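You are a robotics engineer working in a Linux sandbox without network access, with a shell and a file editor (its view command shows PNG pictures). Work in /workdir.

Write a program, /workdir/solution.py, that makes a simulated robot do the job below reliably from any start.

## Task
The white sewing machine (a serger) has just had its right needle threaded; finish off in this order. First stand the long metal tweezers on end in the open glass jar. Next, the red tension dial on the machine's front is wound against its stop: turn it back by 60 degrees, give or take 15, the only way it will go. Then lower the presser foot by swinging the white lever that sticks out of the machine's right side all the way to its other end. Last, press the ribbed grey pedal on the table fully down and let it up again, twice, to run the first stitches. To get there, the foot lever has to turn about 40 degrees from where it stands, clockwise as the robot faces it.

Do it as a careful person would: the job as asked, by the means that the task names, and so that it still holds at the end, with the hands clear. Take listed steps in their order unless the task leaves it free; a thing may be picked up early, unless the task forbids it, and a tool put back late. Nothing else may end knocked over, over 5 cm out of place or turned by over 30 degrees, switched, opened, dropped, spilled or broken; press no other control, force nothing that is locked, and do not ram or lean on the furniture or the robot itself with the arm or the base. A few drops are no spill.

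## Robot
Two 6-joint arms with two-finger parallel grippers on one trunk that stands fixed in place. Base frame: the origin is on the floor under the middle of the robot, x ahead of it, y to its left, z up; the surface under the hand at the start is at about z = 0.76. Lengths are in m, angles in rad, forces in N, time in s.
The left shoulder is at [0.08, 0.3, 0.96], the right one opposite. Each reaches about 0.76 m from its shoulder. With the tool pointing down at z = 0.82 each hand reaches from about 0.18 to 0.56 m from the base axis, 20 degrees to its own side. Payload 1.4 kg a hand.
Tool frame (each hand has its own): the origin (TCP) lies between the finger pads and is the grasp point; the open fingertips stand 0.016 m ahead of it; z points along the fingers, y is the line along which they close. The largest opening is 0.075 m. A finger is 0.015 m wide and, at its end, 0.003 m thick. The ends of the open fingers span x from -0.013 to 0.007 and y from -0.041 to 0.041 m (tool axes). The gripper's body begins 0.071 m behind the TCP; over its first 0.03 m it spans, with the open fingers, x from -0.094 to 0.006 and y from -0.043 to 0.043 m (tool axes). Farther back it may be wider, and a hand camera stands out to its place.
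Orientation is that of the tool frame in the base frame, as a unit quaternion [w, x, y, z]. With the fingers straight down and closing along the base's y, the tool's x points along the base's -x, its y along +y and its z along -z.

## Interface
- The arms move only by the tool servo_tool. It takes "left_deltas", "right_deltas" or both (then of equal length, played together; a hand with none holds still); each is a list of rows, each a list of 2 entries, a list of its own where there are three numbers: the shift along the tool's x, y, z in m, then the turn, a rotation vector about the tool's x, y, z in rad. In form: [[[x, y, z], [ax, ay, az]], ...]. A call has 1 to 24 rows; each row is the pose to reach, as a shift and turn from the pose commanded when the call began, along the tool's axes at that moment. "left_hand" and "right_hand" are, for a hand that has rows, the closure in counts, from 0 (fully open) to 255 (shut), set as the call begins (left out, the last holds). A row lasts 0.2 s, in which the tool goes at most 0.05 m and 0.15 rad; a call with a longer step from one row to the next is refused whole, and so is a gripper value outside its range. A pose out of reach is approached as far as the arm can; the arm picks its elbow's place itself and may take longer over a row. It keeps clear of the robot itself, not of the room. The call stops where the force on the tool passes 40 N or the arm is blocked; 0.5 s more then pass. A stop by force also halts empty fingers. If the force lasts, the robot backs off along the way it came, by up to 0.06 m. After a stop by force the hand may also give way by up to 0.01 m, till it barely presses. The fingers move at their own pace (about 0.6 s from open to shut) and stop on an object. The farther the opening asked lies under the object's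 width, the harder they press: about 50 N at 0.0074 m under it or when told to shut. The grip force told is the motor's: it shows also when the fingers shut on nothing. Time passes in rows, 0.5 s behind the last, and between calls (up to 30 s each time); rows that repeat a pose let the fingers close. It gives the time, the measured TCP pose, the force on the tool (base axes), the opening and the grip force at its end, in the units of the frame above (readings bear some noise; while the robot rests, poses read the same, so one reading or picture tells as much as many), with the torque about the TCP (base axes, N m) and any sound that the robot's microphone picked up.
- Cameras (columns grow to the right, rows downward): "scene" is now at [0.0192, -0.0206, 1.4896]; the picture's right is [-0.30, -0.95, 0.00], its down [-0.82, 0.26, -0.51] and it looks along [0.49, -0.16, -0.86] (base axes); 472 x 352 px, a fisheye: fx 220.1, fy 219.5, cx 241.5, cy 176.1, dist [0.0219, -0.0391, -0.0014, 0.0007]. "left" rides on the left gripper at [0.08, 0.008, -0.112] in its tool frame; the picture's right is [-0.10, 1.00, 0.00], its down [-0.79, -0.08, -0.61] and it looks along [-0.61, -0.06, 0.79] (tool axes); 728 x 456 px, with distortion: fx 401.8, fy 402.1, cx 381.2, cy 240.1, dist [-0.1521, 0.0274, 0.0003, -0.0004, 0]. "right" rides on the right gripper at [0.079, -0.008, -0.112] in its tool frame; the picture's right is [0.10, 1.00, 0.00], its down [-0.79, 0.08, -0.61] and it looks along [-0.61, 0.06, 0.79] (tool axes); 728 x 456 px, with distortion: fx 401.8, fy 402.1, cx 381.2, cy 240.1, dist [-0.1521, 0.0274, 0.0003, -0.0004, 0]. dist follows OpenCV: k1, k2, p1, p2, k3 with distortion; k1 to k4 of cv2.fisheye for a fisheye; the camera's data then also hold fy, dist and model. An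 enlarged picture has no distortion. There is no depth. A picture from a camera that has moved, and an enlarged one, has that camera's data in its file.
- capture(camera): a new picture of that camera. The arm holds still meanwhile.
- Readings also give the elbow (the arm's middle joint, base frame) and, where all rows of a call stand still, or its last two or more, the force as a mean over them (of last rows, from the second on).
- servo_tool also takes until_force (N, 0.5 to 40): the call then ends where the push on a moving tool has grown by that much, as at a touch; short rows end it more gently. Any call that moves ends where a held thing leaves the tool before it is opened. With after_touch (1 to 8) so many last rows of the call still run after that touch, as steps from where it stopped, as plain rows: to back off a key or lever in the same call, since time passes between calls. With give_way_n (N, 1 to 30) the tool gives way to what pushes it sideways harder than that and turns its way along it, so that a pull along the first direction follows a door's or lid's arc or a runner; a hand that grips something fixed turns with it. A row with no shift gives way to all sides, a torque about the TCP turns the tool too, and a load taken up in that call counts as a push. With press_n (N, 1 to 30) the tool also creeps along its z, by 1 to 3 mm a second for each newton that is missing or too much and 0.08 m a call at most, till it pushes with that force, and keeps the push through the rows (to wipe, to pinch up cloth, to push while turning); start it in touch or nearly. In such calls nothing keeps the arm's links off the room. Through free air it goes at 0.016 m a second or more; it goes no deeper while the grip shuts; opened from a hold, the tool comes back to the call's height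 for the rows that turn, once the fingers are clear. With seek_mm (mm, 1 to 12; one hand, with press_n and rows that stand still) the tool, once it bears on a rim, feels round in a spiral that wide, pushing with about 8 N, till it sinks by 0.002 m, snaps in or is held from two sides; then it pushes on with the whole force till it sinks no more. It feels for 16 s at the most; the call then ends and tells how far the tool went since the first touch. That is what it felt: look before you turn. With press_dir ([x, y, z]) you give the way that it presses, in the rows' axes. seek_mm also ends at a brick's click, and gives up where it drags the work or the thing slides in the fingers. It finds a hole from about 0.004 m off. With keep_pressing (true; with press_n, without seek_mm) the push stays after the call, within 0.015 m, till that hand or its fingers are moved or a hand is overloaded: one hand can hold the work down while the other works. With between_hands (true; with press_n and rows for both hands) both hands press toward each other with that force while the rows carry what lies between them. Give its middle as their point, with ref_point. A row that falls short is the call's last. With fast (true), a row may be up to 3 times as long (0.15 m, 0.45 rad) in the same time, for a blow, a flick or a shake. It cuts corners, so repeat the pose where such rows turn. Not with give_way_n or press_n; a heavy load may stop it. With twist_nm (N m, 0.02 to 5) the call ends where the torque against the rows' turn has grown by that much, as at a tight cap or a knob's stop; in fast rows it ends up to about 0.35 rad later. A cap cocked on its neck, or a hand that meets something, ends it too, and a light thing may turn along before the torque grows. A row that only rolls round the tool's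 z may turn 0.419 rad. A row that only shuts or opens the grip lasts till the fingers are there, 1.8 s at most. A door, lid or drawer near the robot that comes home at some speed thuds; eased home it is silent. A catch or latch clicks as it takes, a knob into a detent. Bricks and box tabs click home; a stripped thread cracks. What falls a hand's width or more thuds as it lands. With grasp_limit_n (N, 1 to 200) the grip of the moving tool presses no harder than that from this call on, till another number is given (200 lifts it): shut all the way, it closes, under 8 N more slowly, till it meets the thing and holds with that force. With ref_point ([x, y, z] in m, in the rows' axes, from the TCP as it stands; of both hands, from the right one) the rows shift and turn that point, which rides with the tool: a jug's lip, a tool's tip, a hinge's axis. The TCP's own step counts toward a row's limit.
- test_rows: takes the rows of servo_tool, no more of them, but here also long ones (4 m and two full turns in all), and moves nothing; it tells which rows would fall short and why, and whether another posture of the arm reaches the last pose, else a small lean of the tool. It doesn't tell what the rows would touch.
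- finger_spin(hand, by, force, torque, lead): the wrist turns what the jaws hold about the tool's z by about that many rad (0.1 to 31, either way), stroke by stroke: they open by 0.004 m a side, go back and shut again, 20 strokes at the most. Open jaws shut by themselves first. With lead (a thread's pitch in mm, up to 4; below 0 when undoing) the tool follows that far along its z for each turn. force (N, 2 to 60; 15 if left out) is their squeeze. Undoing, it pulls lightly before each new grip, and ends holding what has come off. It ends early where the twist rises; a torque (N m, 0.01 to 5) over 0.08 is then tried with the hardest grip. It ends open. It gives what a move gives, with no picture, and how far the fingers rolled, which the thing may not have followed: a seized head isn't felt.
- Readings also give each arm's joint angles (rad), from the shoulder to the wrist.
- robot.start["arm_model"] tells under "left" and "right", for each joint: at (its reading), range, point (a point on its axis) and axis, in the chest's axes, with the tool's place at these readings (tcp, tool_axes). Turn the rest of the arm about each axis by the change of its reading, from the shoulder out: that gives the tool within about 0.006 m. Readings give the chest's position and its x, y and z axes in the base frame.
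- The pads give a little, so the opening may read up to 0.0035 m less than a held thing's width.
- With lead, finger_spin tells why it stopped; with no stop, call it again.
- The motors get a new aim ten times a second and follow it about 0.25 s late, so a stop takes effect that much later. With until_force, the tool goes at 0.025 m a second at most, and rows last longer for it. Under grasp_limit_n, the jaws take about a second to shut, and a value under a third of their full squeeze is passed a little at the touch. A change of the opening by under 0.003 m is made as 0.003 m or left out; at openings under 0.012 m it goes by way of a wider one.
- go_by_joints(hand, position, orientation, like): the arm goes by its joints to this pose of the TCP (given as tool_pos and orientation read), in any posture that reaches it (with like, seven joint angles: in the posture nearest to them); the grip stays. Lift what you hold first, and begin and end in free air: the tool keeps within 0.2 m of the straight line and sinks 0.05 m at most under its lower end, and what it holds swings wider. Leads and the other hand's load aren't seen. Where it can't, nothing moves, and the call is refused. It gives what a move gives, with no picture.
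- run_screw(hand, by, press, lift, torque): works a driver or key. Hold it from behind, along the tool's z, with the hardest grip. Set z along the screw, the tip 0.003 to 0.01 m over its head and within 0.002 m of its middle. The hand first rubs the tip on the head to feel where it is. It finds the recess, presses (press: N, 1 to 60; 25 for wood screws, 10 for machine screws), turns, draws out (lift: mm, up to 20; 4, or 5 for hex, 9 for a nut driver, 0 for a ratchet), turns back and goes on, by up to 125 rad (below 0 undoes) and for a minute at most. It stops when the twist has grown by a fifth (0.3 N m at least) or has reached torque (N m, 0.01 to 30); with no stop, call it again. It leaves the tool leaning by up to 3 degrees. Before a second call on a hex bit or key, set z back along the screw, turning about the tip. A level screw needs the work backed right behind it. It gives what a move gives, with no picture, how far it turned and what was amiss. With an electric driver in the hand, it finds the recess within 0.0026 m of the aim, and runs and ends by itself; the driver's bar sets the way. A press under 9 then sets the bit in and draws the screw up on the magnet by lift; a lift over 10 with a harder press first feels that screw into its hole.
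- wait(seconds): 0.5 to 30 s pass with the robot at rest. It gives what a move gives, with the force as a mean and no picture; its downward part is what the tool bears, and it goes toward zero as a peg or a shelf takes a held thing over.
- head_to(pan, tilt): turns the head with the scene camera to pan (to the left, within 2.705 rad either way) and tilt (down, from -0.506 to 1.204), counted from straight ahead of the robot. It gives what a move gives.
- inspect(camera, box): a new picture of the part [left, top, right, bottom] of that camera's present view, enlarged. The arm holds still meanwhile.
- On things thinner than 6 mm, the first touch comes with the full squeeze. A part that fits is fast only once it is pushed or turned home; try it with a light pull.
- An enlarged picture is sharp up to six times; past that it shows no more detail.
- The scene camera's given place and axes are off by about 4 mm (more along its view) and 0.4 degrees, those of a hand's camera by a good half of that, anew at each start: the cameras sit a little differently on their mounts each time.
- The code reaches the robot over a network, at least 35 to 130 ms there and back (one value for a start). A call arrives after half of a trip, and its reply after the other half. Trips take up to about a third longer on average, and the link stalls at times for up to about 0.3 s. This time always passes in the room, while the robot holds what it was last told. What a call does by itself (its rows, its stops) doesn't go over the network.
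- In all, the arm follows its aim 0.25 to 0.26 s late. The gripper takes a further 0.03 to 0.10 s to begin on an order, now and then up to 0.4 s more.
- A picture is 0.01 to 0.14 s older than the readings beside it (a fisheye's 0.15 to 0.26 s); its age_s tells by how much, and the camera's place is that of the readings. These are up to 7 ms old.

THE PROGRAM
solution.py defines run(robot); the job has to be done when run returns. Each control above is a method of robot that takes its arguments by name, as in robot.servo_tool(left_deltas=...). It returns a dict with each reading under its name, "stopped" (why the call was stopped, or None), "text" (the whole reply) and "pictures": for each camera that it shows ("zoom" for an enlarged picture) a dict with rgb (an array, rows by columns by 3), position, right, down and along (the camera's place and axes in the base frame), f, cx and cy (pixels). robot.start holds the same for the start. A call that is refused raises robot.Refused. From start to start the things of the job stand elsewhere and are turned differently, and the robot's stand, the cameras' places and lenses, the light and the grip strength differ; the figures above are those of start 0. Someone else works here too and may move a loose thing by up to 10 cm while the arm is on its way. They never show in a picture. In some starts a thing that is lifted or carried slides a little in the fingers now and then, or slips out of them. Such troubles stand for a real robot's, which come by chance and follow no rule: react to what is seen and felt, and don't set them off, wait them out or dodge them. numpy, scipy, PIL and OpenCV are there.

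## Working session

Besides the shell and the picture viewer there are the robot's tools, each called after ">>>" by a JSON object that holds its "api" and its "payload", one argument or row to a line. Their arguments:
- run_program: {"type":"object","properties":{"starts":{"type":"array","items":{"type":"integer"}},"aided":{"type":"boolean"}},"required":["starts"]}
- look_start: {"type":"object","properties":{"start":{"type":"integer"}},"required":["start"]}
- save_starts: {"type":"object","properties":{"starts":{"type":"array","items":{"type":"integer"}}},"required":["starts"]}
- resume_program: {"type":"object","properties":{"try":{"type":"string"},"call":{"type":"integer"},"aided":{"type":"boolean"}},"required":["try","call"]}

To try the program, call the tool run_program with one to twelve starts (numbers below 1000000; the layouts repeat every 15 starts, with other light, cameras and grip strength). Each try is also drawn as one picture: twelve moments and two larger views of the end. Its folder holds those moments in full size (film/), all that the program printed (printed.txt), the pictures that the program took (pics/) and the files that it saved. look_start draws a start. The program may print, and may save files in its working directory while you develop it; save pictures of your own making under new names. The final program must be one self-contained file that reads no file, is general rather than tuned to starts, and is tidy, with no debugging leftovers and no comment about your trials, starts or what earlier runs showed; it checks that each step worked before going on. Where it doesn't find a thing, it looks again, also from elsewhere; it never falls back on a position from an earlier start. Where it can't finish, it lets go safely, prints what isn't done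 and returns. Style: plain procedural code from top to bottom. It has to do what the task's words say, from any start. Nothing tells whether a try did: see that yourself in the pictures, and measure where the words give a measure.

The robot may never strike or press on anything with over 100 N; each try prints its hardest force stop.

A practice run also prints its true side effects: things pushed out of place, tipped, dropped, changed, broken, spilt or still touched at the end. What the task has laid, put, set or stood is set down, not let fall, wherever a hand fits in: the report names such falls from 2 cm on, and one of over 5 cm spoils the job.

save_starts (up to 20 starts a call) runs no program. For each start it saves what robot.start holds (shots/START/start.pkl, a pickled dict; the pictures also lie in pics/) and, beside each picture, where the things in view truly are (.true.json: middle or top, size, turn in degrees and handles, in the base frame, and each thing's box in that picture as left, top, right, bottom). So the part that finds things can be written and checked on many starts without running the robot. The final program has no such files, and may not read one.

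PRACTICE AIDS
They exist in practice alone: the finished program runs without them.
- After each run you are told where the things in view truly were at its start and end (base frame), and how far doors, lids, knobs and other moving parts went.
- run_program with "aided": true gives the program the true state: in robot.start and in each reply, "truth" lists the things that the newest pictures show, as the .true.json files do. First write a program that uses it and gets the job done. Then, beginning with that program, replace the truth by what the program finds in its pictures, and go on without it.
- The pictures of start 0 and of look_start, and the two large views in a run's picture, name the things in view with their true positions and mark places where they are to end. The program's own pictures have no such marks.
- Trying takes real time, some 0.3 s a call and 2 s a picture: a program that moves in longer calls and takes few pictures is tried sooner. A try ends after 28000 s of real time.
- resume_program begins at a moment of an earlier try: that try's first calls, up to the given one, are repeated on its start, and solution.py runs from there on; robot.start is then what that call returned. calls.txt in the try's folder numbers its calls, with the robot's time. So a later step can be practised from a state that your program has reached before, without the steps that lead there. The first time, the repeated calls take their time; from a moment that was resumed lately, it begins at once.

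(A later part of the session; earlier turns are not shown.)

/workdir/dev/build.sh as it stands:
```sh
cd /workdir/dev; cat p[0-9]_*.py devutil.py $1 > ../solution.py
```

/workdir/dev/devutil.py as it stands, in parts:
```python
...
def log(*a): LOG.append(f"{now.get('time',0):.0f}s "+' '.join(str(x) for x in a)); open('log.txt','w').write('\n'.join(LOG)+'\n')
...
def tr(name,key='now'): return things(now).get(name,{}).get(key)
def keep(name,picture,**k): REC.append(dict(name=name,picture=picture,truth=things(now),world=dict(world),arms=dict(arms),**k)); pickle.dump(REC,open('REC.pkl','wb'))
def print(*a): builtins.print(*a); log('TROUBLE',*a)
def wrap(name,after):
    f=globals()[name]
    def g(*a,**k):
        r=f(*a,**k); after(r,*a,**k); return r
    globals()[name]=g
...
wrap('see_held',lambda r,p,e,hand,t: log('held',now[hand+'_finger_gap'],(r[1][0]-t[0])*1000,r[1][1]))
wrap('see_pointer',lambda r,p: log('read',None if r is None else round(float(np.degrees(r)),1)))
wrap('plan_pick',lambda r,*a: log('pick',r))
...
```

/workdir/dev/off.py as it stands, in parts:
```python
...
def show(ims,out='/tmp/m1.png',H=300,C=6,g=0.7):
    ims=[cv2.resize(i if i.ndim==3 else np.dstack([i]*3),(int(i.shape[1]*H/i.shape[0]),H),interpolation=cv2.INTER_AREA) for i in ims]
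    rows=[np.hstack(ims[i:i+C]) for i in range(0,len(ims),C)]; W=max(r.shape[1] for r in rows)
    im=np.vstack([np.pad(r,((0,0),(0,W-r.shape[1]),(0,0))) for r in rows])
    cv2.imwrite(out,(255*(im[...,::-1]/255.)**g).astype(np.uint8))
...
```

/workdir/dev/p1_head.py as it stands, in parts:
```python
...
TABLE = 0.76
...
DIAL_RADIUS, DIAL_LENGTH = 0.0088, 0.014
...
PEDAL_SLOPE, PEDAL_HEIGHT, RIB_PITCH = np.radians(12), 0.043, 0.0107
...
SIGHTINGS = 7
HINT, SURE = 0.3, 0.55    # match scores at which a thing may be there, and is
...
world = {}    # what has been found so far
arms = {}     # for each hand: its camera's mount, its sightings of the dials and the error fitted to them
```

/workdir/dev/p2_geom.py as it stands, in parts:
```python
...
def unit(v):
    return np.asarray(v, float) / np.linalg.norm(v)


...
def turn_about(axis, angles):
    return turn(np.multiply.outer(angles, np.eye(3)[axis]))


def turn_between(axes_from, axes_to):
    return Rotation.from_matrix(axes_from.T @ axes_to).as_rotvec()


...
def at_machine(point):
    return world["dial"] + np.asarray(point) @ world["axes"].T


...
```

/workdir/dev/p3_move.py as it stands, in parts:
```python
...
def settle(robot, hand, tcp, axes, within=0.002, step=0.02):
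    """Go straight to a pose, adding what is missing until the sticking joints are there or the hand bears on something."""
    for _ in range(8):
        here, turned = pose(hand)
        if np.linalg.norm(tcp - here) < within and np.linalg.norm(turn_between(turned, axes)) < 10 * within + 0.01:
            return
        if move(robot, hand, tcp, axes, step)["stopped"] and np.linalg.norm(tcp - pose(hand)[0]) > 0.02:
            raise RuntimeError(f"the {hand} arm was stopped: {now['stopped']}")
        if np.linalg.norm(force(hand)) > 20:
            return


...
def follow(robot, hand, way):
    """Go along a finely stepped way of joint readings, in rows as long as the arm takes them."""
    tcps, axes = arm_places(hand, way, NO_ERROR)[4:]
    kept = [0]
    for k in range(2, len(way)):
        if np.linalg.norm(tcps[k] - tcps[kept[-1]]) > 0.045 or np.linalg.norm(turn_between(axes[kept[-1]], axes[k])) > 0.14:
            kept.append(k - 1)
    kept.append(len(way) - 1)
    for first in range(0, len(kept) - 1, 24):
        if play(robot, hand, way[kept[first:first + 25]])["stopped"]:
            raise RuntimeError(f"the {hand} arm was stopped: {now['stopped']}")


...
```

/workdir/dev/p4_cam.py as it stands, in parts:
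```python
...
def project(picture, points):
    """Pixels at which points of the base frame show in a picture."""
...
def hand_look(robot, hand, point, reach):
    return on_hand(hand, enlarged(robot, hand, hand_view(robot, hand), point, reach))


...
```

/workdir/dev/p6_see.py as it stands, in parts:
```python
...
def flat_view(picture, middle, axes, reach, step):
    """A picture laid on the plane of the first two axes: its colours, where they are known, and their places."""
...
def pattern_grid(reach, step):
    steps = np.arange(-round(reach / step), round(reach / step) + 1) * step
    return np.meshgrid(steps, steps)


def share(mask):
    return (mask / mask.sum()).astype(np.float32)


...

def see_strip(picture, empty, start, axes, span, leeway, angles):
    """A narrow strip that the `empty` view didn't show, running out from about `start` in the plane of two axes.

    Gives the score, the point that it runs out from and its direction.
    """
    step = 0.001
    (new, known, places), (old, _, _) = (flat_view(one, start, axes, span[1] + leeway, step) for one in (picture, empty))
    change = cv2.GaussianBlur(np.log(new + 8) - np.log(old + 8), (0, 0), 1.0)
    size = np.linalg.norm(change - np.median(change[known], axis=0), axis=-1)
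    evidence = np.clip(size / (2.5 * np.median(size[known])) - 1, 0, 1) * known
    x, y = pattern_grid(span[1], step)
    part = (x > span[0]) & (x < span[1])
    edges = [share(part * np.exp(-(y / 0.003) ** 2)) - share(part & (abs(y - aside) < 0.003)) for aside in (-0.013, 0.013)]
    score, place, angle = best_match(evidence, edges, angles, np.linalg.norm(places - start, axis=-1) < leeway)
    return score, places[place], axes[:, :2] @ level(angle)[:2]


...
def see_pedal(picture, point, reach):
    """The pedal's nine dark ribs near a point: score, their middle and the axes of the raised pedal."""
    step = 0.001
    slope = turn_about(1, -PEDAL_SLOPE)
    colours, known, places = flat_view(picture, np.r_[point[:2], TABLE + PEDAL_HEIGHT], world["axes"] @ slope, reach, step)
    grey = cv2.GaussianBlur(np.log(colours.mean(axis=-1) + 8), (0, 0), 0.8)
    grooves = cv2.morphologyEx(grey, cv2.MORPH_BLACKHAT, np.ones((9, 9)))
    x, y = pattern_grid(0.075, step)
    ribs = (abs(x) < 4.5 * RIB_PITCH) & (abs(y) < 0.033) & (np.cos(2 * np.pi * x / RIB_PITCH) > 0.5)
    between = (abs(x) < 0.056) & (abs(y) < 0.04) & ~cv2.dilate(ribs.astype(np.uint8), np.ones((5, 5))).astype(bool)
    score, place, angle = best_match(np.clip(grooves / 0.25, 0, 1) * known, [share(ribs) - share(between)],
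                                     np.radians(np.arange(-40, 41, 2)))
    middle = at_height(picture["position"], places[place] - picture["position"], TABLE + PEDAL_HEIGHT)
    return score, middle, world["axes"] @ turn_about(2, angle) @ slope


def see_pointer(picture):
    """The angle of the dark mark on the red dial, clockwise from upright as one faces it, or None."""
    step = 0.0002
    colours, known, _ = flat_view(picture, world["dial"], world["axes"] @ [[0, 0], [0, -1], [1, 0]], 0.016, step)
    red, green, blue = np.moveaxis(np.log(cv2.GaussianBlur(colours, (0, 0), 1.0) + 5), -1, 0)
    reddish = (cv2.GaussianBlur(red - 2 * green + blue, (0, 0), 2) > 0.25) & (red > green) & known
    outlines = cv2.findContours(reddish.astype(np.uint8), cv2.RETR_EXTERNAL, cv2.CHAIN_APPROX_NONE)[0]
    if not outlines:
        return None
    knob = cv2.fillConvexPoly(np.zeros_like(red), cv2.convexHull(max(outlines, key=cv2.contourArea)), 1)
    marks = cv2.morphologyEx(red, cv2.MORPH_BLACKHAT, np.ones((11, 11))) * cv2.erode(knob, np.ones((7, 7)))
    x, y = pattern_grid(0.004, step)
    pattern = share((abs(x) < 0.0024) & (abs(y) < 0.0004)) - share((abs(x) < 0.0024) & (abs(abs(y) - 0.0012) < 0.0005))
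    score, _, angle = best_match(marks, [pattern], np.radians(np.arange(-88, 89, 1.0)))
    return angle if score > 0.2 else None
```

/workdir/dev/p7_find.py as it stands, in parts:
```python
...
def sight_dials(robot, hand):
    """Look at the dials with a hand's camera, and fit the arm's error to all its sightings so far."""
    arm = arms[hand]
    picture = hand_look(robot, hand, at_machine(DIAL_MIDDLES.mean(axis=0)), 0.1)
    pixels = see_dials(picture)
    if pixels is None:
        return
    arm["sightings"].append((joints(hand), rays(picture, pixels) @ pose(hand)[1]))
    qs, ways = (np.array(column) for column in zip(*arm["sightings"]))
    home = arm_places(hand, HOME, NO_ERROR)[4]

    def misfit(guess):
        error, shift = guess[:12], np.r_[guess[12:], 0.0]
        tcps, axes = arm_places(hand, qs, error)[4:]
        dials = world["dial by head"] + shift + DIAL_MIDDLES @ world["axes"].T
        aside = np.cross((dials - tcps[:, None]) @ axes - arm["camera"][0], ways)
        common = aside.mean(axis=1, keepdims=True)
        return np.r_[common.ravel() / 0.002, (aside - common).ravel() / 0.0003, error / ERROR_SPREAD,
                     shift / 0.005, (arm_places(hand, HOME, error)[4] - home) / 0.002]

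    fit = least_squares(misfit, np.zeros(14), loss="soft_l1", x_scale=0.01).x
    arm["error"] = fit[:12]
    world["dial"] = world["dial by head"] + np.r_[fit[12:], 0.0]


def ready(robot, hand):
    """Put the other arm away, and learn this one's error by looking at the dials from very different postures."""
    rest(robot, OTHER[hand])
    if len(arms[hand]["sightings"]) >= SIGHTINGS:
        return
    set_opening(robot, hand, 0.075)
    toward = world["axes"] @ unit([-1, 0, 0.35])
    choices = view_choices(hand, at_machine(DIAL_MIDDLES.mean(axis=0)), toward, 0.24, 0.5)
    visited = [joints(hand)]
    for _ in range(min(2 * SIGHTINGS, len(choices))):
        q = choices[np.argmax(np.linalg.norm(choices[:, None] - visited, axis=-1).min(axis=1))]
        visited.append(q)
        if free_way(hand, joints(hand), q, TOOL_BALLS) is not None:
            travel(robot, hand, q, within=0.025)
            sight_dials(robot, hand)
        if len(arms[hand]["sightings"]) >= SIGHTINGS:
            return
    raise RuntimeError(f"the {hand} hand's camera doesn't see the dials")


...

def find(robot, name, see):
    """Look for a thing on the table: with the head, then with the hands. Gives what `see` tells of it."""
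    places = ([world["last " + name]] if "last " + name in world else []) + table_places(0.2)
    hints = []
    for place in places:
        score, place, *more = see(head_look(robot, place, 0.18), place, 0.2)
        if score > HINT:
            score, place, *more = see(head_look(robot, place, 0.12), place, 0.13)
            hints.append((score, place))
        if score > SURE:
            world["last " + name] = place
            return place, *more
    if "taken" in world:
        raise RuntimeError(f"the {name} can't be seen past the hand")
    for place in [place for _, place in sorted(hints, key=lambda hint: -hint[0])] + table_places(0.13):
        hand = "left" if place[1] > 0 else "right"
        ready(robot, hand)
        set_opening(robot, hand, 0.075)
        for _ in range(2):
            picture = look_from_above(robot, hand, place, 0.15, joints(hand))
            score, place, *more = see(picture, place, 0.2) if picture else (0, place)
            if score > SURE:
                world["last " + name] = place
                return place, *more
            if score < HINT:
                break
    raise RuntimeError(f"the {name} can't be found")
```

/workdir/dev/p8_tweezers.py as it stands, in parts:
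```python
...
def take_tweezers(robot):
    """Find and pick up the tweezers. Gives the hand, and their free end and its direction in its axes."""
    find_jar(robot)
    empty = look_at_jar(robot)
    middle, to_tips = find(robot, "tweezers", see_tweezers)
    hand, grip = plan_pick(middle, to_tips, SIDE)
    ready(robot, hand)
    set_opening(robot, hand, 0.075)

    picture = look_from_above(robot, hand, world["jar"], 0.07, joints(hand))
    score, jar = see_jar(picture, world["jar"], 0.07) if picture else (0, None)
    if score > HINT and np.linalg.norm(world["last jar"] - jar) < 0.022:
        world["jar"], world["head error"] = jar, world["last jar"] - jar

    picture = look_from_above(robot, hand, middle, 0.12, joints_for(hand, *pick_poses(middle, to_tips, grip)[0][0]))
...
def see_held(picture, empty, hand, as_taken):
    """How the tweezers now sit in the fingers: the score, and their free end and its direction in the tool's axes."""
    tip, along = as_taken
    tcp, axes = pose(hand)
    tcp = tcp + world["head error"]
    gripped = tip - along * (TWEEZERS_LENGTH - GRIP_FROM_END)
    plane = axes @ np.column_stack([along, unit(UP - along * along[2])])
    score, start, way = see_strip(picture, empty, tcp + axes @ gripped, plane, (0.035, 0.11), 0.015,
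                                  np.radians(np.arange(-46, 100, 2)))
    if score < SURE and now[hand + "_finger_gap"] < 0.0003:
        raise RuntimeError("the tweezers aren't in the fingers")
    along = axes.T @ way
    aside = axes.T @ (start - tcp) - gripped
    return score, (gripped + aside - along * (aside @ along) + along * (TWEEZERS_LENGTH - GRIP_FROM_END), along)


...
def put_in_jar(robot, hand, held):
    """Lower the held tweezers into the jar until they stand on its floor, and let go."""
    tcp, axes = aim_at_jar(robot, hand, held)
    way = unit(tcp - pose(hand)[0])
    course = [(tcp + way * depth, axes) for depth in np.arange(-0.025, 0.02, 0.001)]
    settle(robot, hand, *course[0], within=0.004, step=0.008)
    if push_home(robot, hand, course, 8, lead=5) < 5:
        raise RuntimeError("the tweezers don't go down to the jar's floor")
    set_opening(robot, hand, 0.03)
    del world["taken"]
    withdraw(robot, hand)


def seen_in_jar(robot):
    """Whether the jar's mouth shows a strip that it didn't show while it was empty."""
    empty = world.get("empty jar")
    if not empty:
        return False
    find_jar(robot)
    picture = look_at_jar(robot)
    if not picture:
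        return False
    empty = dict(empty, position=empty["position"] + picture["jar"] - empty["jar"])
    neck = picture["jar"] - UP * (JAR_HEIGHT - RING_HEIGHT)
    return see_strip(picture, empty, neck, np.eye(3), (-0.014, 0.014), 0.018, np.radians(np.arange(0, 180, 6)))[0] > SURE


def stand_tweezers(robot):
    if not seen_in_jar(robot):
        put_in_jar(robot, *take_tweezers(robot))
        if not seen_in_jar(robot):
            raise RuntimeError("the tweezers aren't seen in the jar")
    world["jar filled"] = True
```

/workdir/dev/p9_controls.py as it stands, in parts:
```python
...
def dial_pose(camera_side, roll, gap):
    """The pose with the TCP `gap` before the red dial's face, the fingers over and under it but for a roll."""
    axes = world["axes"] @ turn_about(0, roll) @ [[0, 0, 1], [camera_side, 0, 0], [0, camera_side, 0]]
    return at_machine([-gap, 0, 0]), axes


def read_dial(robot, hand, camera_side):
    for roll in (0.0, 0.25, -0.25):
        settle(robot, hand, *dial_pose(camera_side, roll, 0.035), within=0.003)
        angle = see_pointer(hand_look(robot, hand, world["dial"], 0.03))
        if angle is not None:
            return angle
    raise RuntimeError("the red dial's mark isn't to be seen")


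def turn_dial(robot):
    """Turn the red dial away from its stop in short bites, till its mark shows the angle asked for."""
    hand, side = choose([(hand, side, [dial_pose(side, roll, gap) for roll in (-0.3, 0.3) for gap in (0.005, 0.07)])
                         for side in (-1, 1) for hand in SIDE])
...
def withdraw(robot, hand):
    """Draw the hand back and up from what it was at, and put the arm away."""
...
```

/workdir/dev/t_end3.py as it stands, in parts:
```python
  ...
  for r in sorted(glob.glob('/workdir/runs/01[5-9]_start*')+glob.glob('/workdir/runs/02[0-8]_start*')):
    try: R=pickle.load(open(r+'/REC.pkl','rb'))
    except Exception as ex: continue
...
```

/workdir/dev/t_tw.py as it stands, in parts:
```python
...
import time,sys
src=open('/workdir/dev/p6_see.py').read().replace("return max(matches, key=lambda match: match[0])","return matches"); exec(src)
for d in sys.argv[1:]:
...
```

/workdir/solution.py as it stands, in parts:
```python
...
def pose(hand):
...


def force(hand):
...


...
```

View /tmp/m1.png

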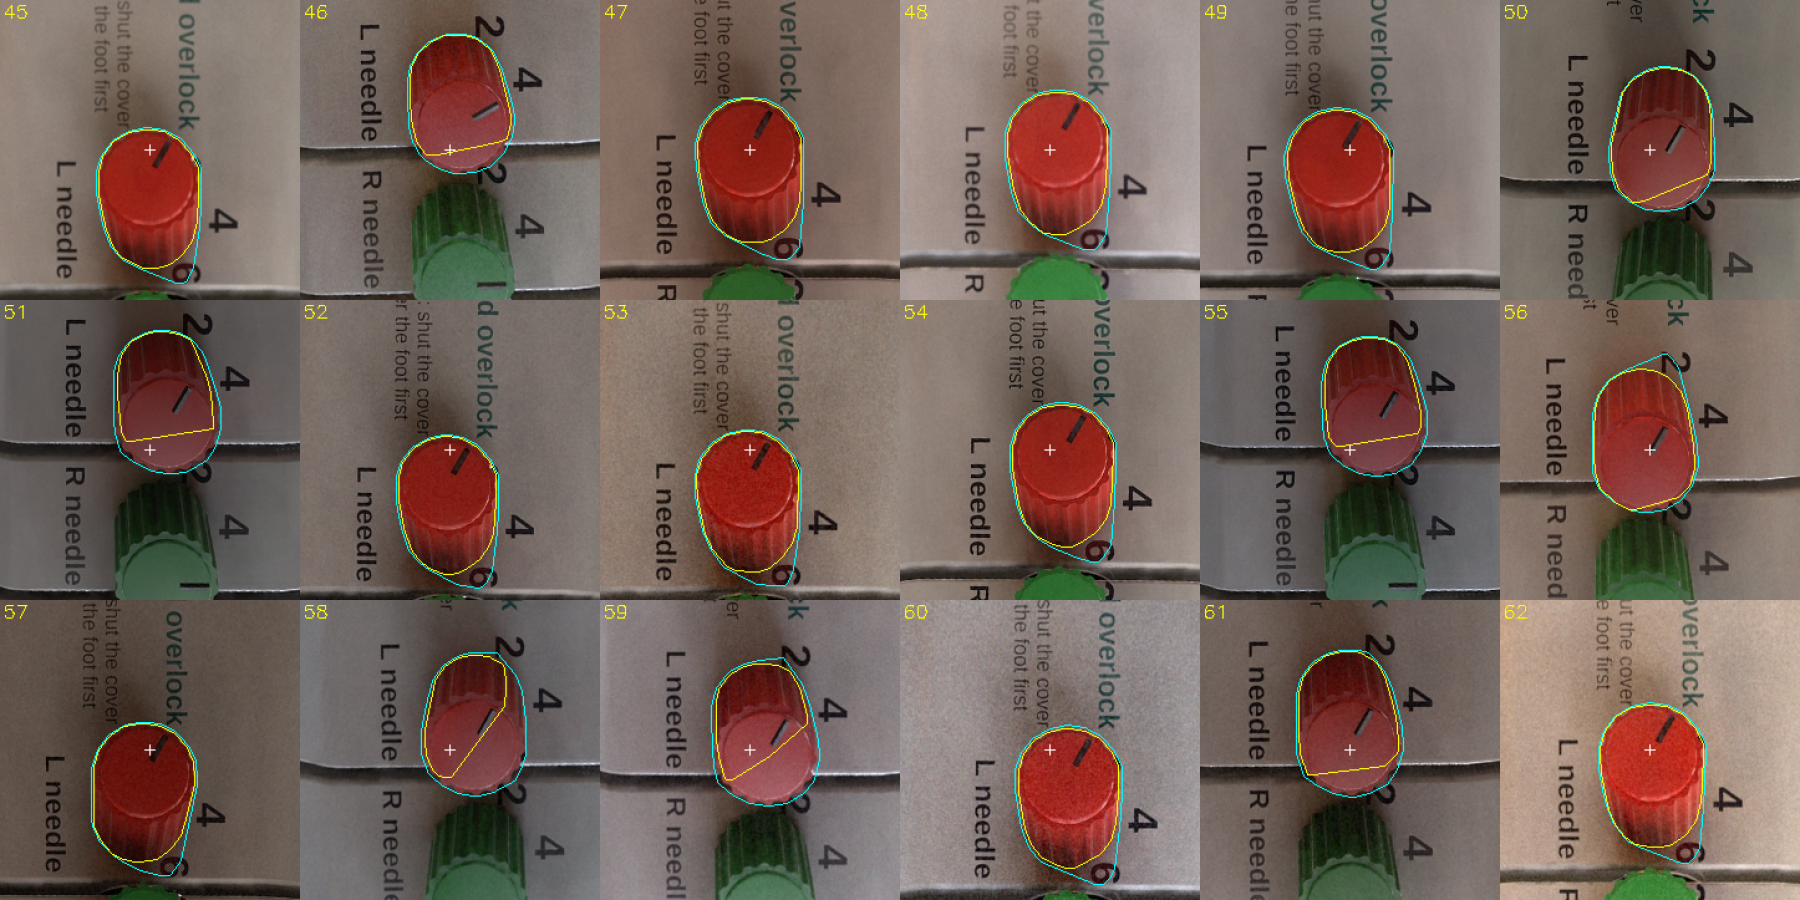

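```bash
cd /workdir/dev; python3 - <<'EOF'
def sub(f,a,b):
    s=open(f).read(); assert s.count(a)==1,(f,a); open(f,'w').write(s.replace(a,b))
sub('p6_see.py','''def see_strip(picture, empty, start, axes, span, leeway, angles):
    """A narrow strip that the `empty` view didn't show, running out from about `start` in the plane of two axes.

    Gives the score, the point that it runs out from and its direction.
    """
    step = 0.001
    (new, known, places), (old, _, _) = (flat_view(one, start, axes, span[1] + leeway, step) for one in (picture, empty))
''','''def see_strip(picture, empty, start, axes, span, half_width, leeway, angles):
    """A narrow strip that the `empty` view didn't show, running out from about `start` in the plane of two axes.

    Gives the score, the point that it runs out from and its direction.
    """
    step, reach = 0.001, max(span[1], 0.02)
    (new, known, places), (old, _, _) = (flat_view(one, start, axes, reach + leeway, step) for one in (picture, empty))
''')
sub('p6_see.py','''    x, y = pattern_grid(span[1], step)
    part = (x > span[0]) & (x < span[1])
    edges = [share(part * np.exp(-(y / 0.003) ** 2)) - share(part & (abs(y - aside) < 0.003)) for aside in (-0.013, 0.013)]
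''','''    x, y = pattern_grid(reach, step)
    part = (x > span[0]) & (x < span[1])
    core = share(part * np.exp(-(y / half_width) ** 2))
    edges = [core - share(part & (abs(y - aside) < 0.003)) for aside in (-0.013, 0.013)]
''')
sub('p6_see.py','''def see_pointer(picture):
    """The angle of the dark mark on the red dial, clockwise from upright as one faces it, or None."""
    step = 0.0002
    colours, known, _ = flat_view(picture, world["dial"], world["axes"] @ [[0, 0], [0, -1], [1, 0]], 0.016, step)
''','''def see_pointer(picture):
    """The angle of the red dial's dark mark, clockwise from upright, and the middle of its face; or None."""
    step = 0.0002
    plane = world["axes"] @ [[0, 0], [0, -1], [1, 0]]
    colours, known, places = flat_view(picture, world["dial"], plane, 0.022, step)
''')
sub('p6_see.py','''    return angle if score > 0.2 else None
''','''    if score < 0.2:
        return None
    away = plane @ unit((world["dial"] - picture["position"]) @ plane)
    covered = places[knob > 0]
    far_half = covered[covered @ away > np.max(covered @ away) - DIAL_RADIUS]
    return angle, far_half.mean(axis=0) - away * 4 * DIAL_RADIUS / (3 * np.pi)
''')
sub('p6_see.py','''    colours, known, places = flat_view(picture, np.r_[point[:2], TABLE + PEDAL_HEIGHT], world["axes"] @ slope, reach, step)
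''','''    top = np.r_[point[:2], TABLE + PEDAL_HEIGHT]
    colours, known, places = flat_view(picture, top, world["axes"] @ slope, reach, step)
''')
sub('p3_move.py','''        if np.linalg.norm(tcps[k] - tcps[kept[-1]]) > 0.045 or np.linalg.norm(turn_between(axes[kept[-1]], axes[k])) > 0.14:
''','''        shift, spin = tcps[k] - tcps[kept[-1]], turn_between(axes[kept[-1]], axes[k])
        if np.linalg.norm(shift) > 0.045 or np.linalg.norm(spin) > 0.14:
''')
sub('p3_move.py','''"""Go straight to a pose, adding what is missing until the sticking joints are there or the hand bears on something."""''',
'''"""Go straight to a pose, adding what is missing till the sticking joints are there or the hand meets something."""''')
# per-arm dial place
sub('p7_find.py','''    world["dial"] = world["dial by head"] + np.r_[fit[12:], 0.0]
''','''    world["dial"] = arm["dial"] = world["dial by head"] + np.r_[fit[12:], 0.0]
''')
sub('p7_find.py','''    if len(arms[hand]["sightings"]) >= SIGHTINGS:
        return
    set_opening''','''    if len(arms[hand]["sightings"]) >= SIGHTINGS:
        world["dial"] = arms[hand]["dial"]
        return
    set_opening''')
sub('p1_head.py','''arms = {}     # for each hand: its camera's mount, its sightings of the dials and the error fitted to them''',
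'''arms = {}     # for each hand: its camera's mount, its sightings of the dials, and its error and their place fitted to them''')
sub('p1_head.py','''its sightings of the dials, and its error and their place fitted to them''','''its sightings of the dials and what has been fitted to them''')
sub('p7_find.py','''def find(robot, name, see):
    """Look for a thing on the table: with the head, then with the hands. Gives what `see` tells of it."""''','''def search(robot, name, see):
    """Look for a thing on the table: with the head, then with the hands. Gives what `see` tells of it, or None."""''')
sub('p7_find.py','''            if score < HINT:
                break
    raise RuntimeError(f"the {name} can't be found")
''','''            if score < HINT:
                break
    return None


def find(robot, name, see):
    found = search(robot, name, see)
    if not found:
        raise RuntimeError(f"the {name} can't be found")
    return found
''')
sub('p8_tweezers.py','''plane, (0.035, 0.11), 0.015,
''','''plane, (0.035, 0.11), 0.003, 0.015,
''')
sub('p8_tweezers.py','''    return see_strip(picture, empty, neck, np.eye(3), (-0.014, 0.014), 0.018, np.radians(np.arange(0, 180, 6)))[0] > SURE
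''','''    score = see_strip(picture, empty, neck, np.eye(3), (-0.011, 0.011), 0.001, 0.018, np.radians(np.arange(0, 180, 4)))[0]
    return score > 0.68
''')
sub('p8_tweezers.py','''    middle, to_tips = find(robot, "tweezers", see_tweezers)
''','''    middle, to_tips = find(robot, "tweezers", see_tweezers)
    world["jar filled"] = False
''')
sub('p8_tweezers.py','''        if not seen_in_jar(robot):
            raise RuntimeError("the tweezers aren't seen in the jar")
    world["jar filled"] = True
''','''        if not seen_in_jar(robot):
            if search(robot, "tweezers", see_tweezers):
                raise RuntimeError("the tweezers lie on the table again")
            print("The tweezers were let go on the jar's floor and lie nowhere else, but can't be made out in it.")
    world["jar filled"] = True
''')
sub('p8_tweezers.py','''    del world["taken"]
    withdraw(robot, hand)
''','''    del world["taken"]
    withdraw(robot, hand)
    world["jar filled"] = True
''')
sub('p9_controls.py','''    """The pose with the TCP `gap` before the red dial's face, the fingers over and under it but for a roll."""
    axes = world["axes"] @ turn_about(0, roll) @ [[0, 0, 1], [camera_side, 0, 0], [0, camera_side, 0]]
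    return at_machine([-gap, 0, 0]), axes


def read_dial(robot, hand, camera_side):
    for roll in (0.0, 0.25, -0.25):
        settle(robot, hand, *dial_pose(camera_side, roll, 0.035), within=0.003)
        angle = see_pointer(hand_look(robot, hand, world["dial"], 0.03))
        if angle is not None:
            return angle
''','''    """The pose with the TCP `gap` before the red dial's face, the fingers over and under it but for a roll.

    It lies a little to the side away from the green dial.
    """
    axes = world["axes"] @ turn_about(0, roll) @ [[0, 0, 1], [camera_side, 0, 0], [0, camera_side, 0]]
    return at_machine([-gap, 0.0015, 0]), axes


def read_dial(robot, hand, camera_side):
    """The angle of the red dial's mark. The same close look sets the dial's place right."""
    for roll in (0.0, 0.25, -0.25):
        settle(robot, hand, *dial_pose(camera_side, roll, 0.035), within=0.003)
        seen = see_pointer(hand_look(robot, hand, world["dial"], 0.03))
        if seen and np.linalg.norm(seen[1] - world["dial"]) < 0.012:
            angle, world["dial"] = seen
            return angle
''')
sub('devutil.py','''wrap('see_pointer',lambda r,p: log('read',None if r is None else round(float(np.degrees(r)),1)))''','''wrap('see_pointer',lambda r,p: log('read',None if r is None else (round(float(np.degrees(r[0])),1),((r[1]-world['dial'])@world['axes']*1000).round(1))))''')
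EOF
cat e0.py build.sh; cat > /tmp/t.py <<'EOF'
exec(open('/workdir/dev/off.py').read())
S=pickle.load(open('/tmp/dials.pkl','rb')); world.update(axes=np.eye(3),dial=np.zeros(3)); ims=[]; last=None
for nm,n,p in S:
    r=see_pointer(p); print(nm[5:],round(np.degrees(r[0])),(r[1][1:]*1000).round(1),end=' | ')
    if nm!=last:
        im=flat_view(p,r[1],np.array([[0, 0], [0, -1], [1, 0]]),0.014,0.0002)[0].astype(np.uint8).copy(); cv2.circle(im,(70,70),44,(0,255,255),1); ims.append(im)
    last=nm
show(ims,H=170,C=9)
EOF
python3 /tmp/t.py
```

```text
cd /workdir/dev; cat p[0-9]_*.py devutil.py $1 > ../solution.py
45 -60 [-5.2 -0.2] | 45 -31 [ 1.6 -2.2] | 45 0 [-2.3 -1.5] | 46 -31 [4.9 1.9] | 46 0 [3.7 1. ] | 47 -60 [-0.3 -0.1] | 47 -30 [ 3.8 -0.4] | 47 0 [ 3.5 -0. ] | 48 -60 [0.9 1.3] | 48 -30 [4.8 1.8] | 48 0 [ 2.5 -0.1] | 49 -60 [-2.  -1.8] | 49 -29 [-0.8 -2. ] | 49 0 [-1.1 -2.8] | 50 -60 [-1.2  1.9] | 50 -30 [-3.1  0.8] | 50 0 [-4.3  2.2] | 51 -59 [4.8 2.8] | 51 -29 [4.3 1.5] | 51 0 [5.3 3.1] | 52 -60 [-6.3 -0.4] | 52 -29 [-2.6 -1.2] | 52 0 [-2.2 -2.5] | 53 -60 [-5.5 -0.3] | 53 -30 [-2.4 -0.3] | 53 0 [-4.1  1.4] | 54 -59 [-1.1  2.1] | 54 -30 [4.  0.5] | 54 0 [ 3.3 -0.8] | 55 -59 [4.5 4.1] | 55 -29 [5.3 2.7] | 55 0 [4.7 0.4] | 56 -60 [-1.3 -0.8] | 56 -29 [ 2.  -1.7] | 56 0 [ 3.3 -1.3] | 57 -60 [-4.3 -0.9] | 57 -31 [-3.3 -0.1] | 57 0 [-3.   0.1] | 58 -61 [1.3 3.9] | 58 -30 [-2.2  2. ] | 58 0 [-3.   1.5] | 59 -60 [-0.3  2.6] | 59 -31 [ 2.8 -0.1] | 59 0 [2.3 0.6] | 60 -59 [-4.8  3. ] | 60 -30 [1.2 0.9] | 60 0 [1.9 2.8] | 61 -60 [ 1.2 -0. ] | 61 -29 [4.2 2.1] | 61 0 [3.4 1. ] | 62 -59 [-1.2  0.3] | 62 -31 [-0.3  0.8] | 62 0 [1.8 1.6] | 
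```

View /tmp/m1.png

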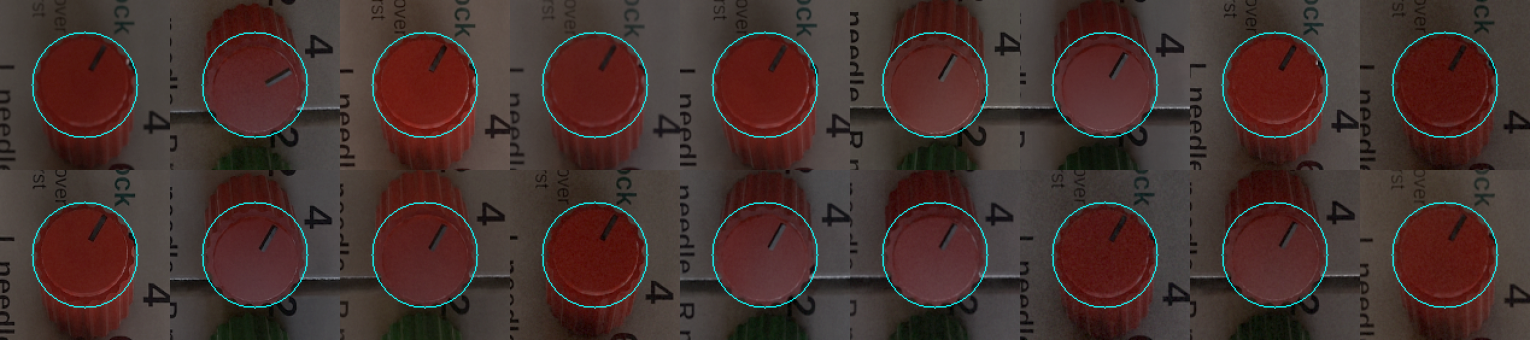

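```bash
cd /workdir/dev; cat > e15.py <<'EOF'

def stand_tweezers(robot): pass
def lower_foot(robot): pass
def press_pedal(robot): pass
_so=set_opening
def set_opening(robot,hand,opening,**k):
    r=_so(robot,hand,opening,**k)
    if opening==0:
        p=hand_look(robot,hand,world['dial'],0.035); keep('grip',p,pose=pose(hand),hand=hand)
        log('grip at',((pose(hand)[0]-world['dial'])@world['axes']*1000).round(1),force(hand),tr('green tension dial'),tr('red tension dial'))
    return r
EOF
sh build.sh e15.py; python3 -m py_compile ../solution.py
```

```text
(no output)
```

>>> {"api": "run_program", "payload": {
  "starts": [51,55,52,60,58],
  "aided": true
}}

```text
start 51: the program ran to its end; ended at 136 s after 128 calls; force stops 0; side effects: none; picture: runs/030_start51/film.png
truly, at the start (base frame, m): tweezers middle [0.348, -0.201, 0.764], turned 37.0 degrees; button jar middle [0.311, 0.059, 0.809], turned 40.0 degrees; pedal middle [0.542, -0.35, 0.797], turned to -0.0 degrees (shut 0.0, open 12.0); tweezer leg middle [0.345, -0.21, 0.764], turned to -0.0 degrees (shut 0.0, open 5.0); foot control middle [0.542, -0.35, 0.769], turned -90.0 degrees; woven swatch middle [0.54, 0.269, 0.761], its own corners [[0.474, 0.309, 0.761], [0.48, 0.224, 0.761], [0.605, 0.23, 0.761], [0.599, 0.314, 0.761]], 100% lying open; woven swatch middle [0.545, 0.384, 0.761], its own corners [[0.486, 0.433, 0.761], [0.479, 0.349, 0.761], [0.603, 0.335, 0.761], [0.61, 0.419, 0.761]], 100% lying open; jersey swatch middle [0.54, 0.494, 0.76], its own corners [[0.475, 0.535, 0.76], [0.479, 0.45, 0.76], [0.604, 0.454, 0.76], [0.6, 0.538, 0.76]], 100% lying open; front cover middle [0.617, -0.18, 0.786], turned to 90.0 degrees (shut 0.0, open 90.0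); serger plug middle [0.535, -0.535, 0.801], turned -90.0 degrees; lint brush middle [0.671, 0.369, 0.765], turned -85.0 degrees; pin dish middle [0.695, 0.222, 0.771], turned -90.0 degrees; fabric offcut middle [0.545, 0.572, 0.761], its own corners [[0.497, 0.582, 0.761], [0.501, 0.558, 0.761], [0.593, 0.563, 0.761], [0.588, 0.588, 0.761]], 100% lying open; threading lever middle [0.696, -0.15, 0.823], turned to -0.0 degrees (shut 0.0, open 80.0); needle pack middle [0.735, 0.3, 0.763], turned -96.0 degrees; fabric offcut middle [0.544, 0.611, 0.761], its own corners [[0.5, 0.633, 0.761], [0.498, 0.609, 0.761], [0.588, 0.591, 0.761], [0.59, 0.615, 0.761]], 100% lying open
truly, at the end (base frame, m): button jar middle [0.311, 0.059, 0.809], turned 40.0 degrees; red tension dial middle [0.691, -0.122, 1.026], turned to -1.7 degrees (shut -60.0, open 60.0); foot lever middle [0.762, -0.258, 0.951], turned to 35.6 degrees (shut -8.0, open 36.0); pedal middle [0.542, -0.35, 0.797], turned to -0.0 degrees (shut 0.0, open 12.0)
truly, parts that move: pedal turns from 0 (shut) to 12 (open) degrees: -0 at the start, -0 to -0 on the way, -0 at the end; tweezer leg turns from 0 (shut) to 5 (open) degrees: -0 at the start, -0 to -0 on the way, -0 at the end; front cover turns from 0 (shut) to 90 (open) degrees: 90 at the start, 90 to 90 on the way, 90 at the end; threading lever turns from 0 (shut) to 80 (open) degrees: -0 at the start, -0 to -0 on the way, -0 at the end; looper fine-tuning knob turns from -90 (shut) to 50 (open) degrees: -0 at the start, -0 to -0 on the way, 0 at the end; feed dog slides from -3 (shut) to 3 (open) mm: 0 at the start, 0 to 0 on the way, 0 at the end; needle bar slides from 0 (shut) to 25 (open) mm: 0 at the start, 0 to 0 on the way, 0 at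 the end; presser foot slides from -1 (shut) to 5 (open) mm: 5 at the start, 4.9 to 5 on the way, 4.9 at the end

start 55: the program ran to its end; ended at 126 s after 116 calls; force stops 0; side effects: none; picture: runs/030_start55/film.png
truly, at the start (base frame, m): tweezers middle [0.255, -0.492, 0.764], turned -123.0 degrees; button jar middle [0.416, -0.25, 0.809], turned -31.0 degrees; foot lever middle [0.498, -0.721, 0.951], turned to 36.0 degrees (shut -8.0, open 36.0); pedal middle [0.277, -0.631, 0.797], turned to -0.0 degrees (shut 0.0, open 12.0); foot control middle [0.278, -0.631, 0.769], turned -135.0 degrees; serger plug middle [0.141, -0.757, 0.801], turned -135.0 degrees; tweezer leg middle [0.254, -0.483, 0.764], turned to -0.0 degrees (shut 0.0, open 5.0); front cover middle [0.45, -0.564, 0.786], turned to 90.0 degrees (shut 0.0, open 90.0); serger cord middle [0.378, -0.816, 0.792]; thread cone middle [0.306, -0.912, 0.84], turned -65.0 degrees; cherry board top [0.311, -0.86, 0.782], turned -135.0 degrees; handwheel middle [0.557, -0.762, 0.875], turned to 0.0 degrees (shut 0.0, open 360.0); thread cone middle [0.398, -0.946, 0.84], turned -135.0 degrees; serger middle [0.596, -0.67, 1.005], turned -135.0 degrees
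truly, at the end (base frame, m): button jar middle [0.416, -0.25, 0.809], turned -31.0 degrees; red tension dial middle [0.543, -0.575, 1.026], turned to -1.7 degrees (shut -60.0, open 60.0); foot lever middle [0.498, -0.722, 0.951], turned to 35.7 degrees (shut -8.0, open 36.0); pedal middle [0.277, -0.631, 0.797], turned to -0.0 degrees (shut 0.0, open 12.0)
truly, parts that move: foot lever turns from -8 (shut) to 36 (open) degrees: 36 at the start, 35.7 to 36 on the way, 35.7 at the end; pedal turns from 0 (shut) to 12 (open) degrees: -0 at the start, -0 to -0 on the way, -0 at the end; tweezer leg turns from 0 (shut) to 5 (open) degrees: -0 at the start, -0 to -0 on the way, -0 at the end; front cover turns from 0 (shut) to 90 (open) degrees: 90 at the start, 90 to 90 on the way, 90 at the end; handwheel turns from 0 (shut) to 360 (open) degrees: 0 at the start, 0 to 0 on the way, 0 at the end; red tension dial turns from -60 (shut) to 60 (open) degrees: -60 at the start, -60 to -1.7 on the way, -1.7 at the end; green tension dial turns from -60 (shut) to 60 (open) degrees: -0 at the start, -0 to -0 on the way, -0 at the end; yellow tension dial turns from -60 (shut) to 60 (open) degrees: -0 at the start, -0 to -0 on the way, -0 at the end

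start 52: the program ran to its end; ended at 137 s after 121 calls; force stops 0; side effects: none; picture: runs/030_start52/film.png
truly, at the start (base frame, m): tweezers middle [0.269, -0.26, 0.764], turned 133.0 degrees; button jar middle [0.245, -0.032, 0.809], turned 2.0 degrees; foot lever middle [0.662, -0.208, 0.951], turned to 36.0 degrees (shut -8.0, open 36.0); pedal middle [0.442, -0.3, 0.797], turned to -0.0 degrees (shut 0.0, open 12.0); foot control middle [0.442, -0.3, 0.769], turned -90.0 degrees; woven swatch middle [0.44, 0.319, 0.761], its own corners [[0.374, 0.359, 0.761], [0.38, 0.274, 0.761], [0.505, 0.28, 0.761], [0.499, 0.364, 0.761]], 100% lying open; tweezer leg middle [0.278, -0.262, 0.764], turned to -0.0 degrees (shut 0.0, open 5.0); woven swatch middle [0.445, 0.434, 0.761], its own corners [[0.386, 0.483, 0.761], [0.379, 0.399, 0.761], [0.503, 0.385, 0.761], [0.51, 0.469, 0.761]], 100% lying open; serger plug middle [0.435, -0.485, 0.801], turned -90.0 degrees; pin dish middle [0.595, 0.272, 0.771], turned -90.0 degrees; front cover middle [0.517, -0.13, 0.786], turned to 90.0 degrees (shut 0.0, open 90.0); lint brush middle [0.571, 0.419, 0.765], turned -85.0 degrees; needle pack middle [0.635, 0.35, 0.763], turned -96.0 degrees; serger cord middle [0.644, -0.36, 0.792]; jersey swatch middle [0.44, 0.544, 0.76], its own corners [[0.375, 0.585, 0.76], [0.379, 0.5, 0.76], [0.504, 0.504, 0.76], [0.5, 0.588, 0.76]], 100% lying open; foot control cord middle [0.667, -0.288, 0.788]
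truly, at the end (base frame, m): button jar middle [0.245, -0.032, 0.809], turned 2.0 degrees; red tension dial middle [0.591, -0.072, 1.026], turned to -1.1 degrees (shut -60.0, open 60.0); foot lever middle [0.662, -0.208, 0.951], turned to 35.6 degrees (shut -8.0, open 36.0); pedal middle [0.442, -0.3, 0.797], turned to -0.0 degrees (shut 0.0, open 12.0)
truly, parts that move: foot lever turns from -8 (shut) to 36 (open) degrees: 36 at the start, 35.6 to 36 on the way, 35.6 at the end; pedal turns from 0 (shut) to 12 (open) degrees: -0 at the start, -0 to -0 on the way, -0 at the end; tweezer leg turns from 0 (shut) to 5 (open) degrees: -0 at the start, -0 to -0 on the way, -0 at the end; front cover turns from 0 (shut) to 90 (open) degrees: 90 at the start, 90 to 90 on the way, 90 at the end; threading lever turns from 0 (shut) to 80 (open) degrees: -0 at the start, -0 to -0 on the way, -0 at the end; looper fine-tuning knob turns from -90 (shut) to 50 (open) degrees: -0 at the start, -0 to -0 on the way, -0 at the end; feed dog slides from -3 (shut) to 3 (open) mm: 0 at the start, 0 to 0 on the way, 0 at the end; presser foot slides from -1 (shut) to 5 (open) mm: 5 at the start, 4.9 to 5 on the way, 4.9 at the end

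start 60: the program ran to its end; ended at 117 s after 107 calls; force stops 0; side effects: none; picture: runs/030_start60/film.png
truly, at the start (base frame, m): tweezers middle [0.293, -0.105, 0.764], turned 79.0 degrees; button jar middle [0.255, 0.153, 0.809], turned -68.0 degrees; foot lever middle [0.662, -0.158, 0.951], turned to 36.0 degrees (shut -8.0, open 36.0); pedal middle [0.442, -0.25, 0.797], turned to -0.0 degrees (shut 0.0, open 12.0); foot control middle [0.442, -0.25, 0.769], turned -90.0 degrees; woven swatch middle [0.44, 0.369, 0.761], its own corners [[0.374, 0.409, 0.761], [0.38, 0.324, 0.761], [0.505, 0.33, 0.761], [0.499, 0.414, 0.761]], 100% lying open; serger plug middle [0.435, -0.435, 0.801], turned -90.0 degrees; woven swatch middle [0.445, 0.484, 0.761], its own corners [[0.386, 0.533, 0.761], [0.379, 0.449, 0.761], [0.503, 0.435, 0.761], [0.51, 0.519, 0.761]], 100% lying open; pin dish middle [0.595, 0.322, 0.771], turned -90.0 degrees; tweezer leg middle [0.297, -0.114, 0.764], turned to -0.0 degrees (shut 0.0, open 5.0); serger cord middle [0.644, -0.31, 0.792]; front cover middle [0.517, -0.08, 0.786], turned to 90.0 degrees (shut 0.0, open 90.0); lint brush middle [0.571, 0.469, 0.765], turned -85.0 degrees; needle pack middle [0.635, 0.4, 0.763], turned -96.0 degrees; foot control cord middle [0.667, -0.238, 0.788]; thread cone middle [0.662, -0.429, 0.84], turned -20.0 degrees
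truly, at the end (base frame, m): button jar middle [0.255, 0.153, 0.809], turned -68.0 degrees; red tension dial middle [0.591, -0.022, 1.026], turned to -1.6 degrees (shut -60.0, open 60.0); foot lever middle [0.662, -0.158, 0.951], turned to 35.6 degrees (shut -8.0, open 36.0); pedal middle [0.442, -0.25, 0.797], turned to -0.0 degrees (shut 0.0, open 12.0)
truly, parts that move: foot lever turns from -8 (shut) to 36 (open) degrees: 36 at the start, 35.6 to 36 on the way, 35.6 at the end; pedal turns from 0 (shut) to 12 (open) degrees: -0 at the start, -0 to -0 on the way, -0 at the end; tweezer leg turns from 0 (shut) to 5 (open) degrees: -0 at the start, -0 to -0 on the way, -0 at the end; front cover turns from 0 (shut) to 90 (open) degrees: 90 at the start, 90 to 90 on the way, 90 at the end; looper air button slides from 0 (shut) to 2 (open) mm: -0 at the start, -0 to -0 on the way, -0 at the end; stitch length dial turns from -60 (shut) to 60 (open) degrees: 0 at the start, 0 to 0 on the way, -0 at the end; threading lever turns from 0 (shut) to 80 (open) degrees: -0 at the start, -0 to -0 on the way, -0 at the end; looper fine-tuning knob turns from -90 (shut) to 50 (open) degrees: -0 at the start, -0 to -0 on the way, 0 at the end

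start 58: the program ran to its end; ended at 123 s after 108 calls; force stops 0; side effects: none; picture: runs/030_start58/film.png
truly, at the start (base frame, m): tweezers middle [0.42, 0.02, 0.764], turned 45.0 degrees; button jar middle [0.245, 0.196, 0.809], turned 107.0 degrees; pedal middle [0.525, 0.171, 0.797], turned to -0.0 degrees (shut 0.0, open 12.0); front cover middle [0.458, 0.344, 0.786], turned to 90.0 degrees (shut 0.0, open 90.0); threading lever middle [0.492, 0.421, 0.823], turned to -0.0 degrees (shut 0.0, open 80.0); looper fine-tuning knob middle [0.519, 0.469, 0.878], turned to -0.0 degrees (shut -90.0, open 50.0); foot control middle [0.525, 0.171, 0.769], turned -45.0 degrees; serger middle [0.564, 0.49, 1.005], turned -45.0 degrees; foot control cord middle [0.676, 0.339, 0.788]; tweezer leg middle [0.419, 0.01, 0.764], turned to -0.0 degrees (shut 0.0, open 5.0); serger cord middle [0.71, 0.272, 0.792]; serger plug middle [0.651, 0.035, 0.801], turned -45.0 degrees; cherry board top [0.754, 0.205, 0.782], turned -45.0 degrees; thread cone middle [0.806, 0.2, 0.84], turned 25.0 degrees; thread cone middle [0.795, 0.463, 0.849], turned 75.0 degrees; pin dish middle [0.228, 0.684, 0.771], turned -45.0 degrees
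truly, at the end (base frame, m): button jar middle [0.245, 0.196, 0.809], turned 107.0 degrees; red tension dial middle [0.469, 0.437, 1.026], turned to -1.8 degrees (shut -60.0, open 60.0); foot lever middle [0.616, 0.392, 0.951], turned to 35.6 degrees (shut -8.0, open 36.0); pedal middle [0.525, 0.171, 0.797], turned to -0.0 degrees (shut 0.0, open 12.0)
truly, parts that move: pedal turns from 0 (shut) to 12 (open) degrees: -0 at the start, -0 to -0 on the way, -0 at the end; front cover turns from 0 (shut) to 90 (open) degrees: 90 at the start, 90 to 90 on the way, 90 at the end; threading lever turns from 0 (shut) to 80 (open) degrees: -0 at the start, -0 to -0 on the way, -0 at the end; looper fine-tuning knob turns from -90 (shut) to 50 (open) degrees: -0 at the start, -0 to -0 on the way, 0 at the end; tweezer leg turns from 0 (shut) to 5 (open) degrees: -0 at the start, -0 to -0 on the way, -0 at the end; foot lever turns from -8 (shut) to 36 (open) degrees: 36 at the start, 35.6 to 36 on the way, 35.6 at the end; red tension dial turns from -60 (shut) to 60 (open) degrees: -60 at the start, -60 to -1.8 on the way, -1.8 at the end; green tension dial turns from -60 (shut) to 60 (open) degrees: -0 at the start, -0 to -0 on the way, 0 at the end
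```

```bash
cd /workdir; for r in runs/030_start*; do echo $r; grep -E "read|grip|choose|TROUBLE|reply" $r/log.txt | cut -c1-150; done; cat > /tmp/t.py <<'EOF'
exec(open('/workdir/dev/off.py').read())
ims=[]
for r in sorted(glob.glob('/workdir/runs/030_start*')):
    for e in pickle.load(open(r+'/REC.pkl','rb')):
        if e['name']=='grip':
            p=e['picture']; im=p['rgb'].copy(); tcp,ax=e['pose']
            for pt,c in ((tcp+ax[:,2]*0.005,(0,255,255)),(e['world']['dial'],(255,255,0))):
                cv2.drawMarker(im,tuple(int(v) for v in project(p,pt)),c,0,20,2)
            cv2.putText(im,r[-2:],(5,40),0,1.3,(255,255,0),3); ims.append(im)
show(ims,H=380,C=5)
EOF
python3 /tmp/t.py
```

```text
runs/030_start51
32s choose ('left', -1)
86s read (-60.5, array([ 0. ,  1. , -3.5]))
100s grip at [-4.8  1.6  2.2] [-3.2  2.2  0.2] 0.0 -60.0
110s read (-29.0, array([ 0. ,  0.3, -0.7]))
117s grip at [-4.8  2.   2.3] [-2.8  1.6  1.7] 0.0 -29.5
128s read (0.0, array([ 0. , -0.5,  0.1]))
runs/030_start52
31s choose ('left', -1)
94s read (-59.5, array([-0. , -4.4, -1.5]))
105s grip at [-4.5  1.3  1.9] [ 0.7 -1.3  1.3] 0.0 -60.0
114s read (-29.5, array([-0. , -1.9,  0.6]))
123s grip at [-4.3  2.3  0.8] [-3.1  3.  -0.1] 0.0 -29.8
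125s reply None ['heard: click']
130s read (0.0, array([ 0. , -0.1,  1.7]))
runs/030_start55
30s choose ('right', -1)
82s read (-60.5, array([-0. , -0.4,  0.6]))
92s grip at [-4.3  1.3 -0.4] [-5.2  2.2  1.7] -0.0 -60.0
101s read (-29.0, array([ 0. ,  2. , -0.5]))
110s grip at [-4.2  1.5 -0.5] [-1.  -0.2  1.3] -0.0 -28.9
119s read (0.0, array([ 0. , -0.3,  0.2]))
runs/030_start58
31s choose ('left', 1)
83s read (-60.5, array([-0. ,  1.5,  1.5]))
94s grip at [-4.4  0.5 -2.2] [-2.7 -0.9  1.7] 0.0 -60.0
101s read (-29.0, array([-0. , -2.7,  0.5]))
109s grip at [-3.8  0.9 -1.3] [-2.5 -1.8  0.2] 0.0 -28.8
116s read (0.0, array([-0. ,  0. ,  0.6]))
runs/030_start60
30s choose ('left', -1)
78s read (-59.5, array([-0. , -1. ,  3.9]))
86s grip at [-4.5  0.5 -1.9] [-3.6  1.7  0.7] 0.0 -60.0
93s read (-29.5, array([ 0. , -1.2,  0.7]))
102s grip at [-4.2  0.8 -2. ] [-4.4  2.9  0.1] 0.0 -29.6
110s read (0.0, array([ 0. ,  0.6, -0. ]))
```

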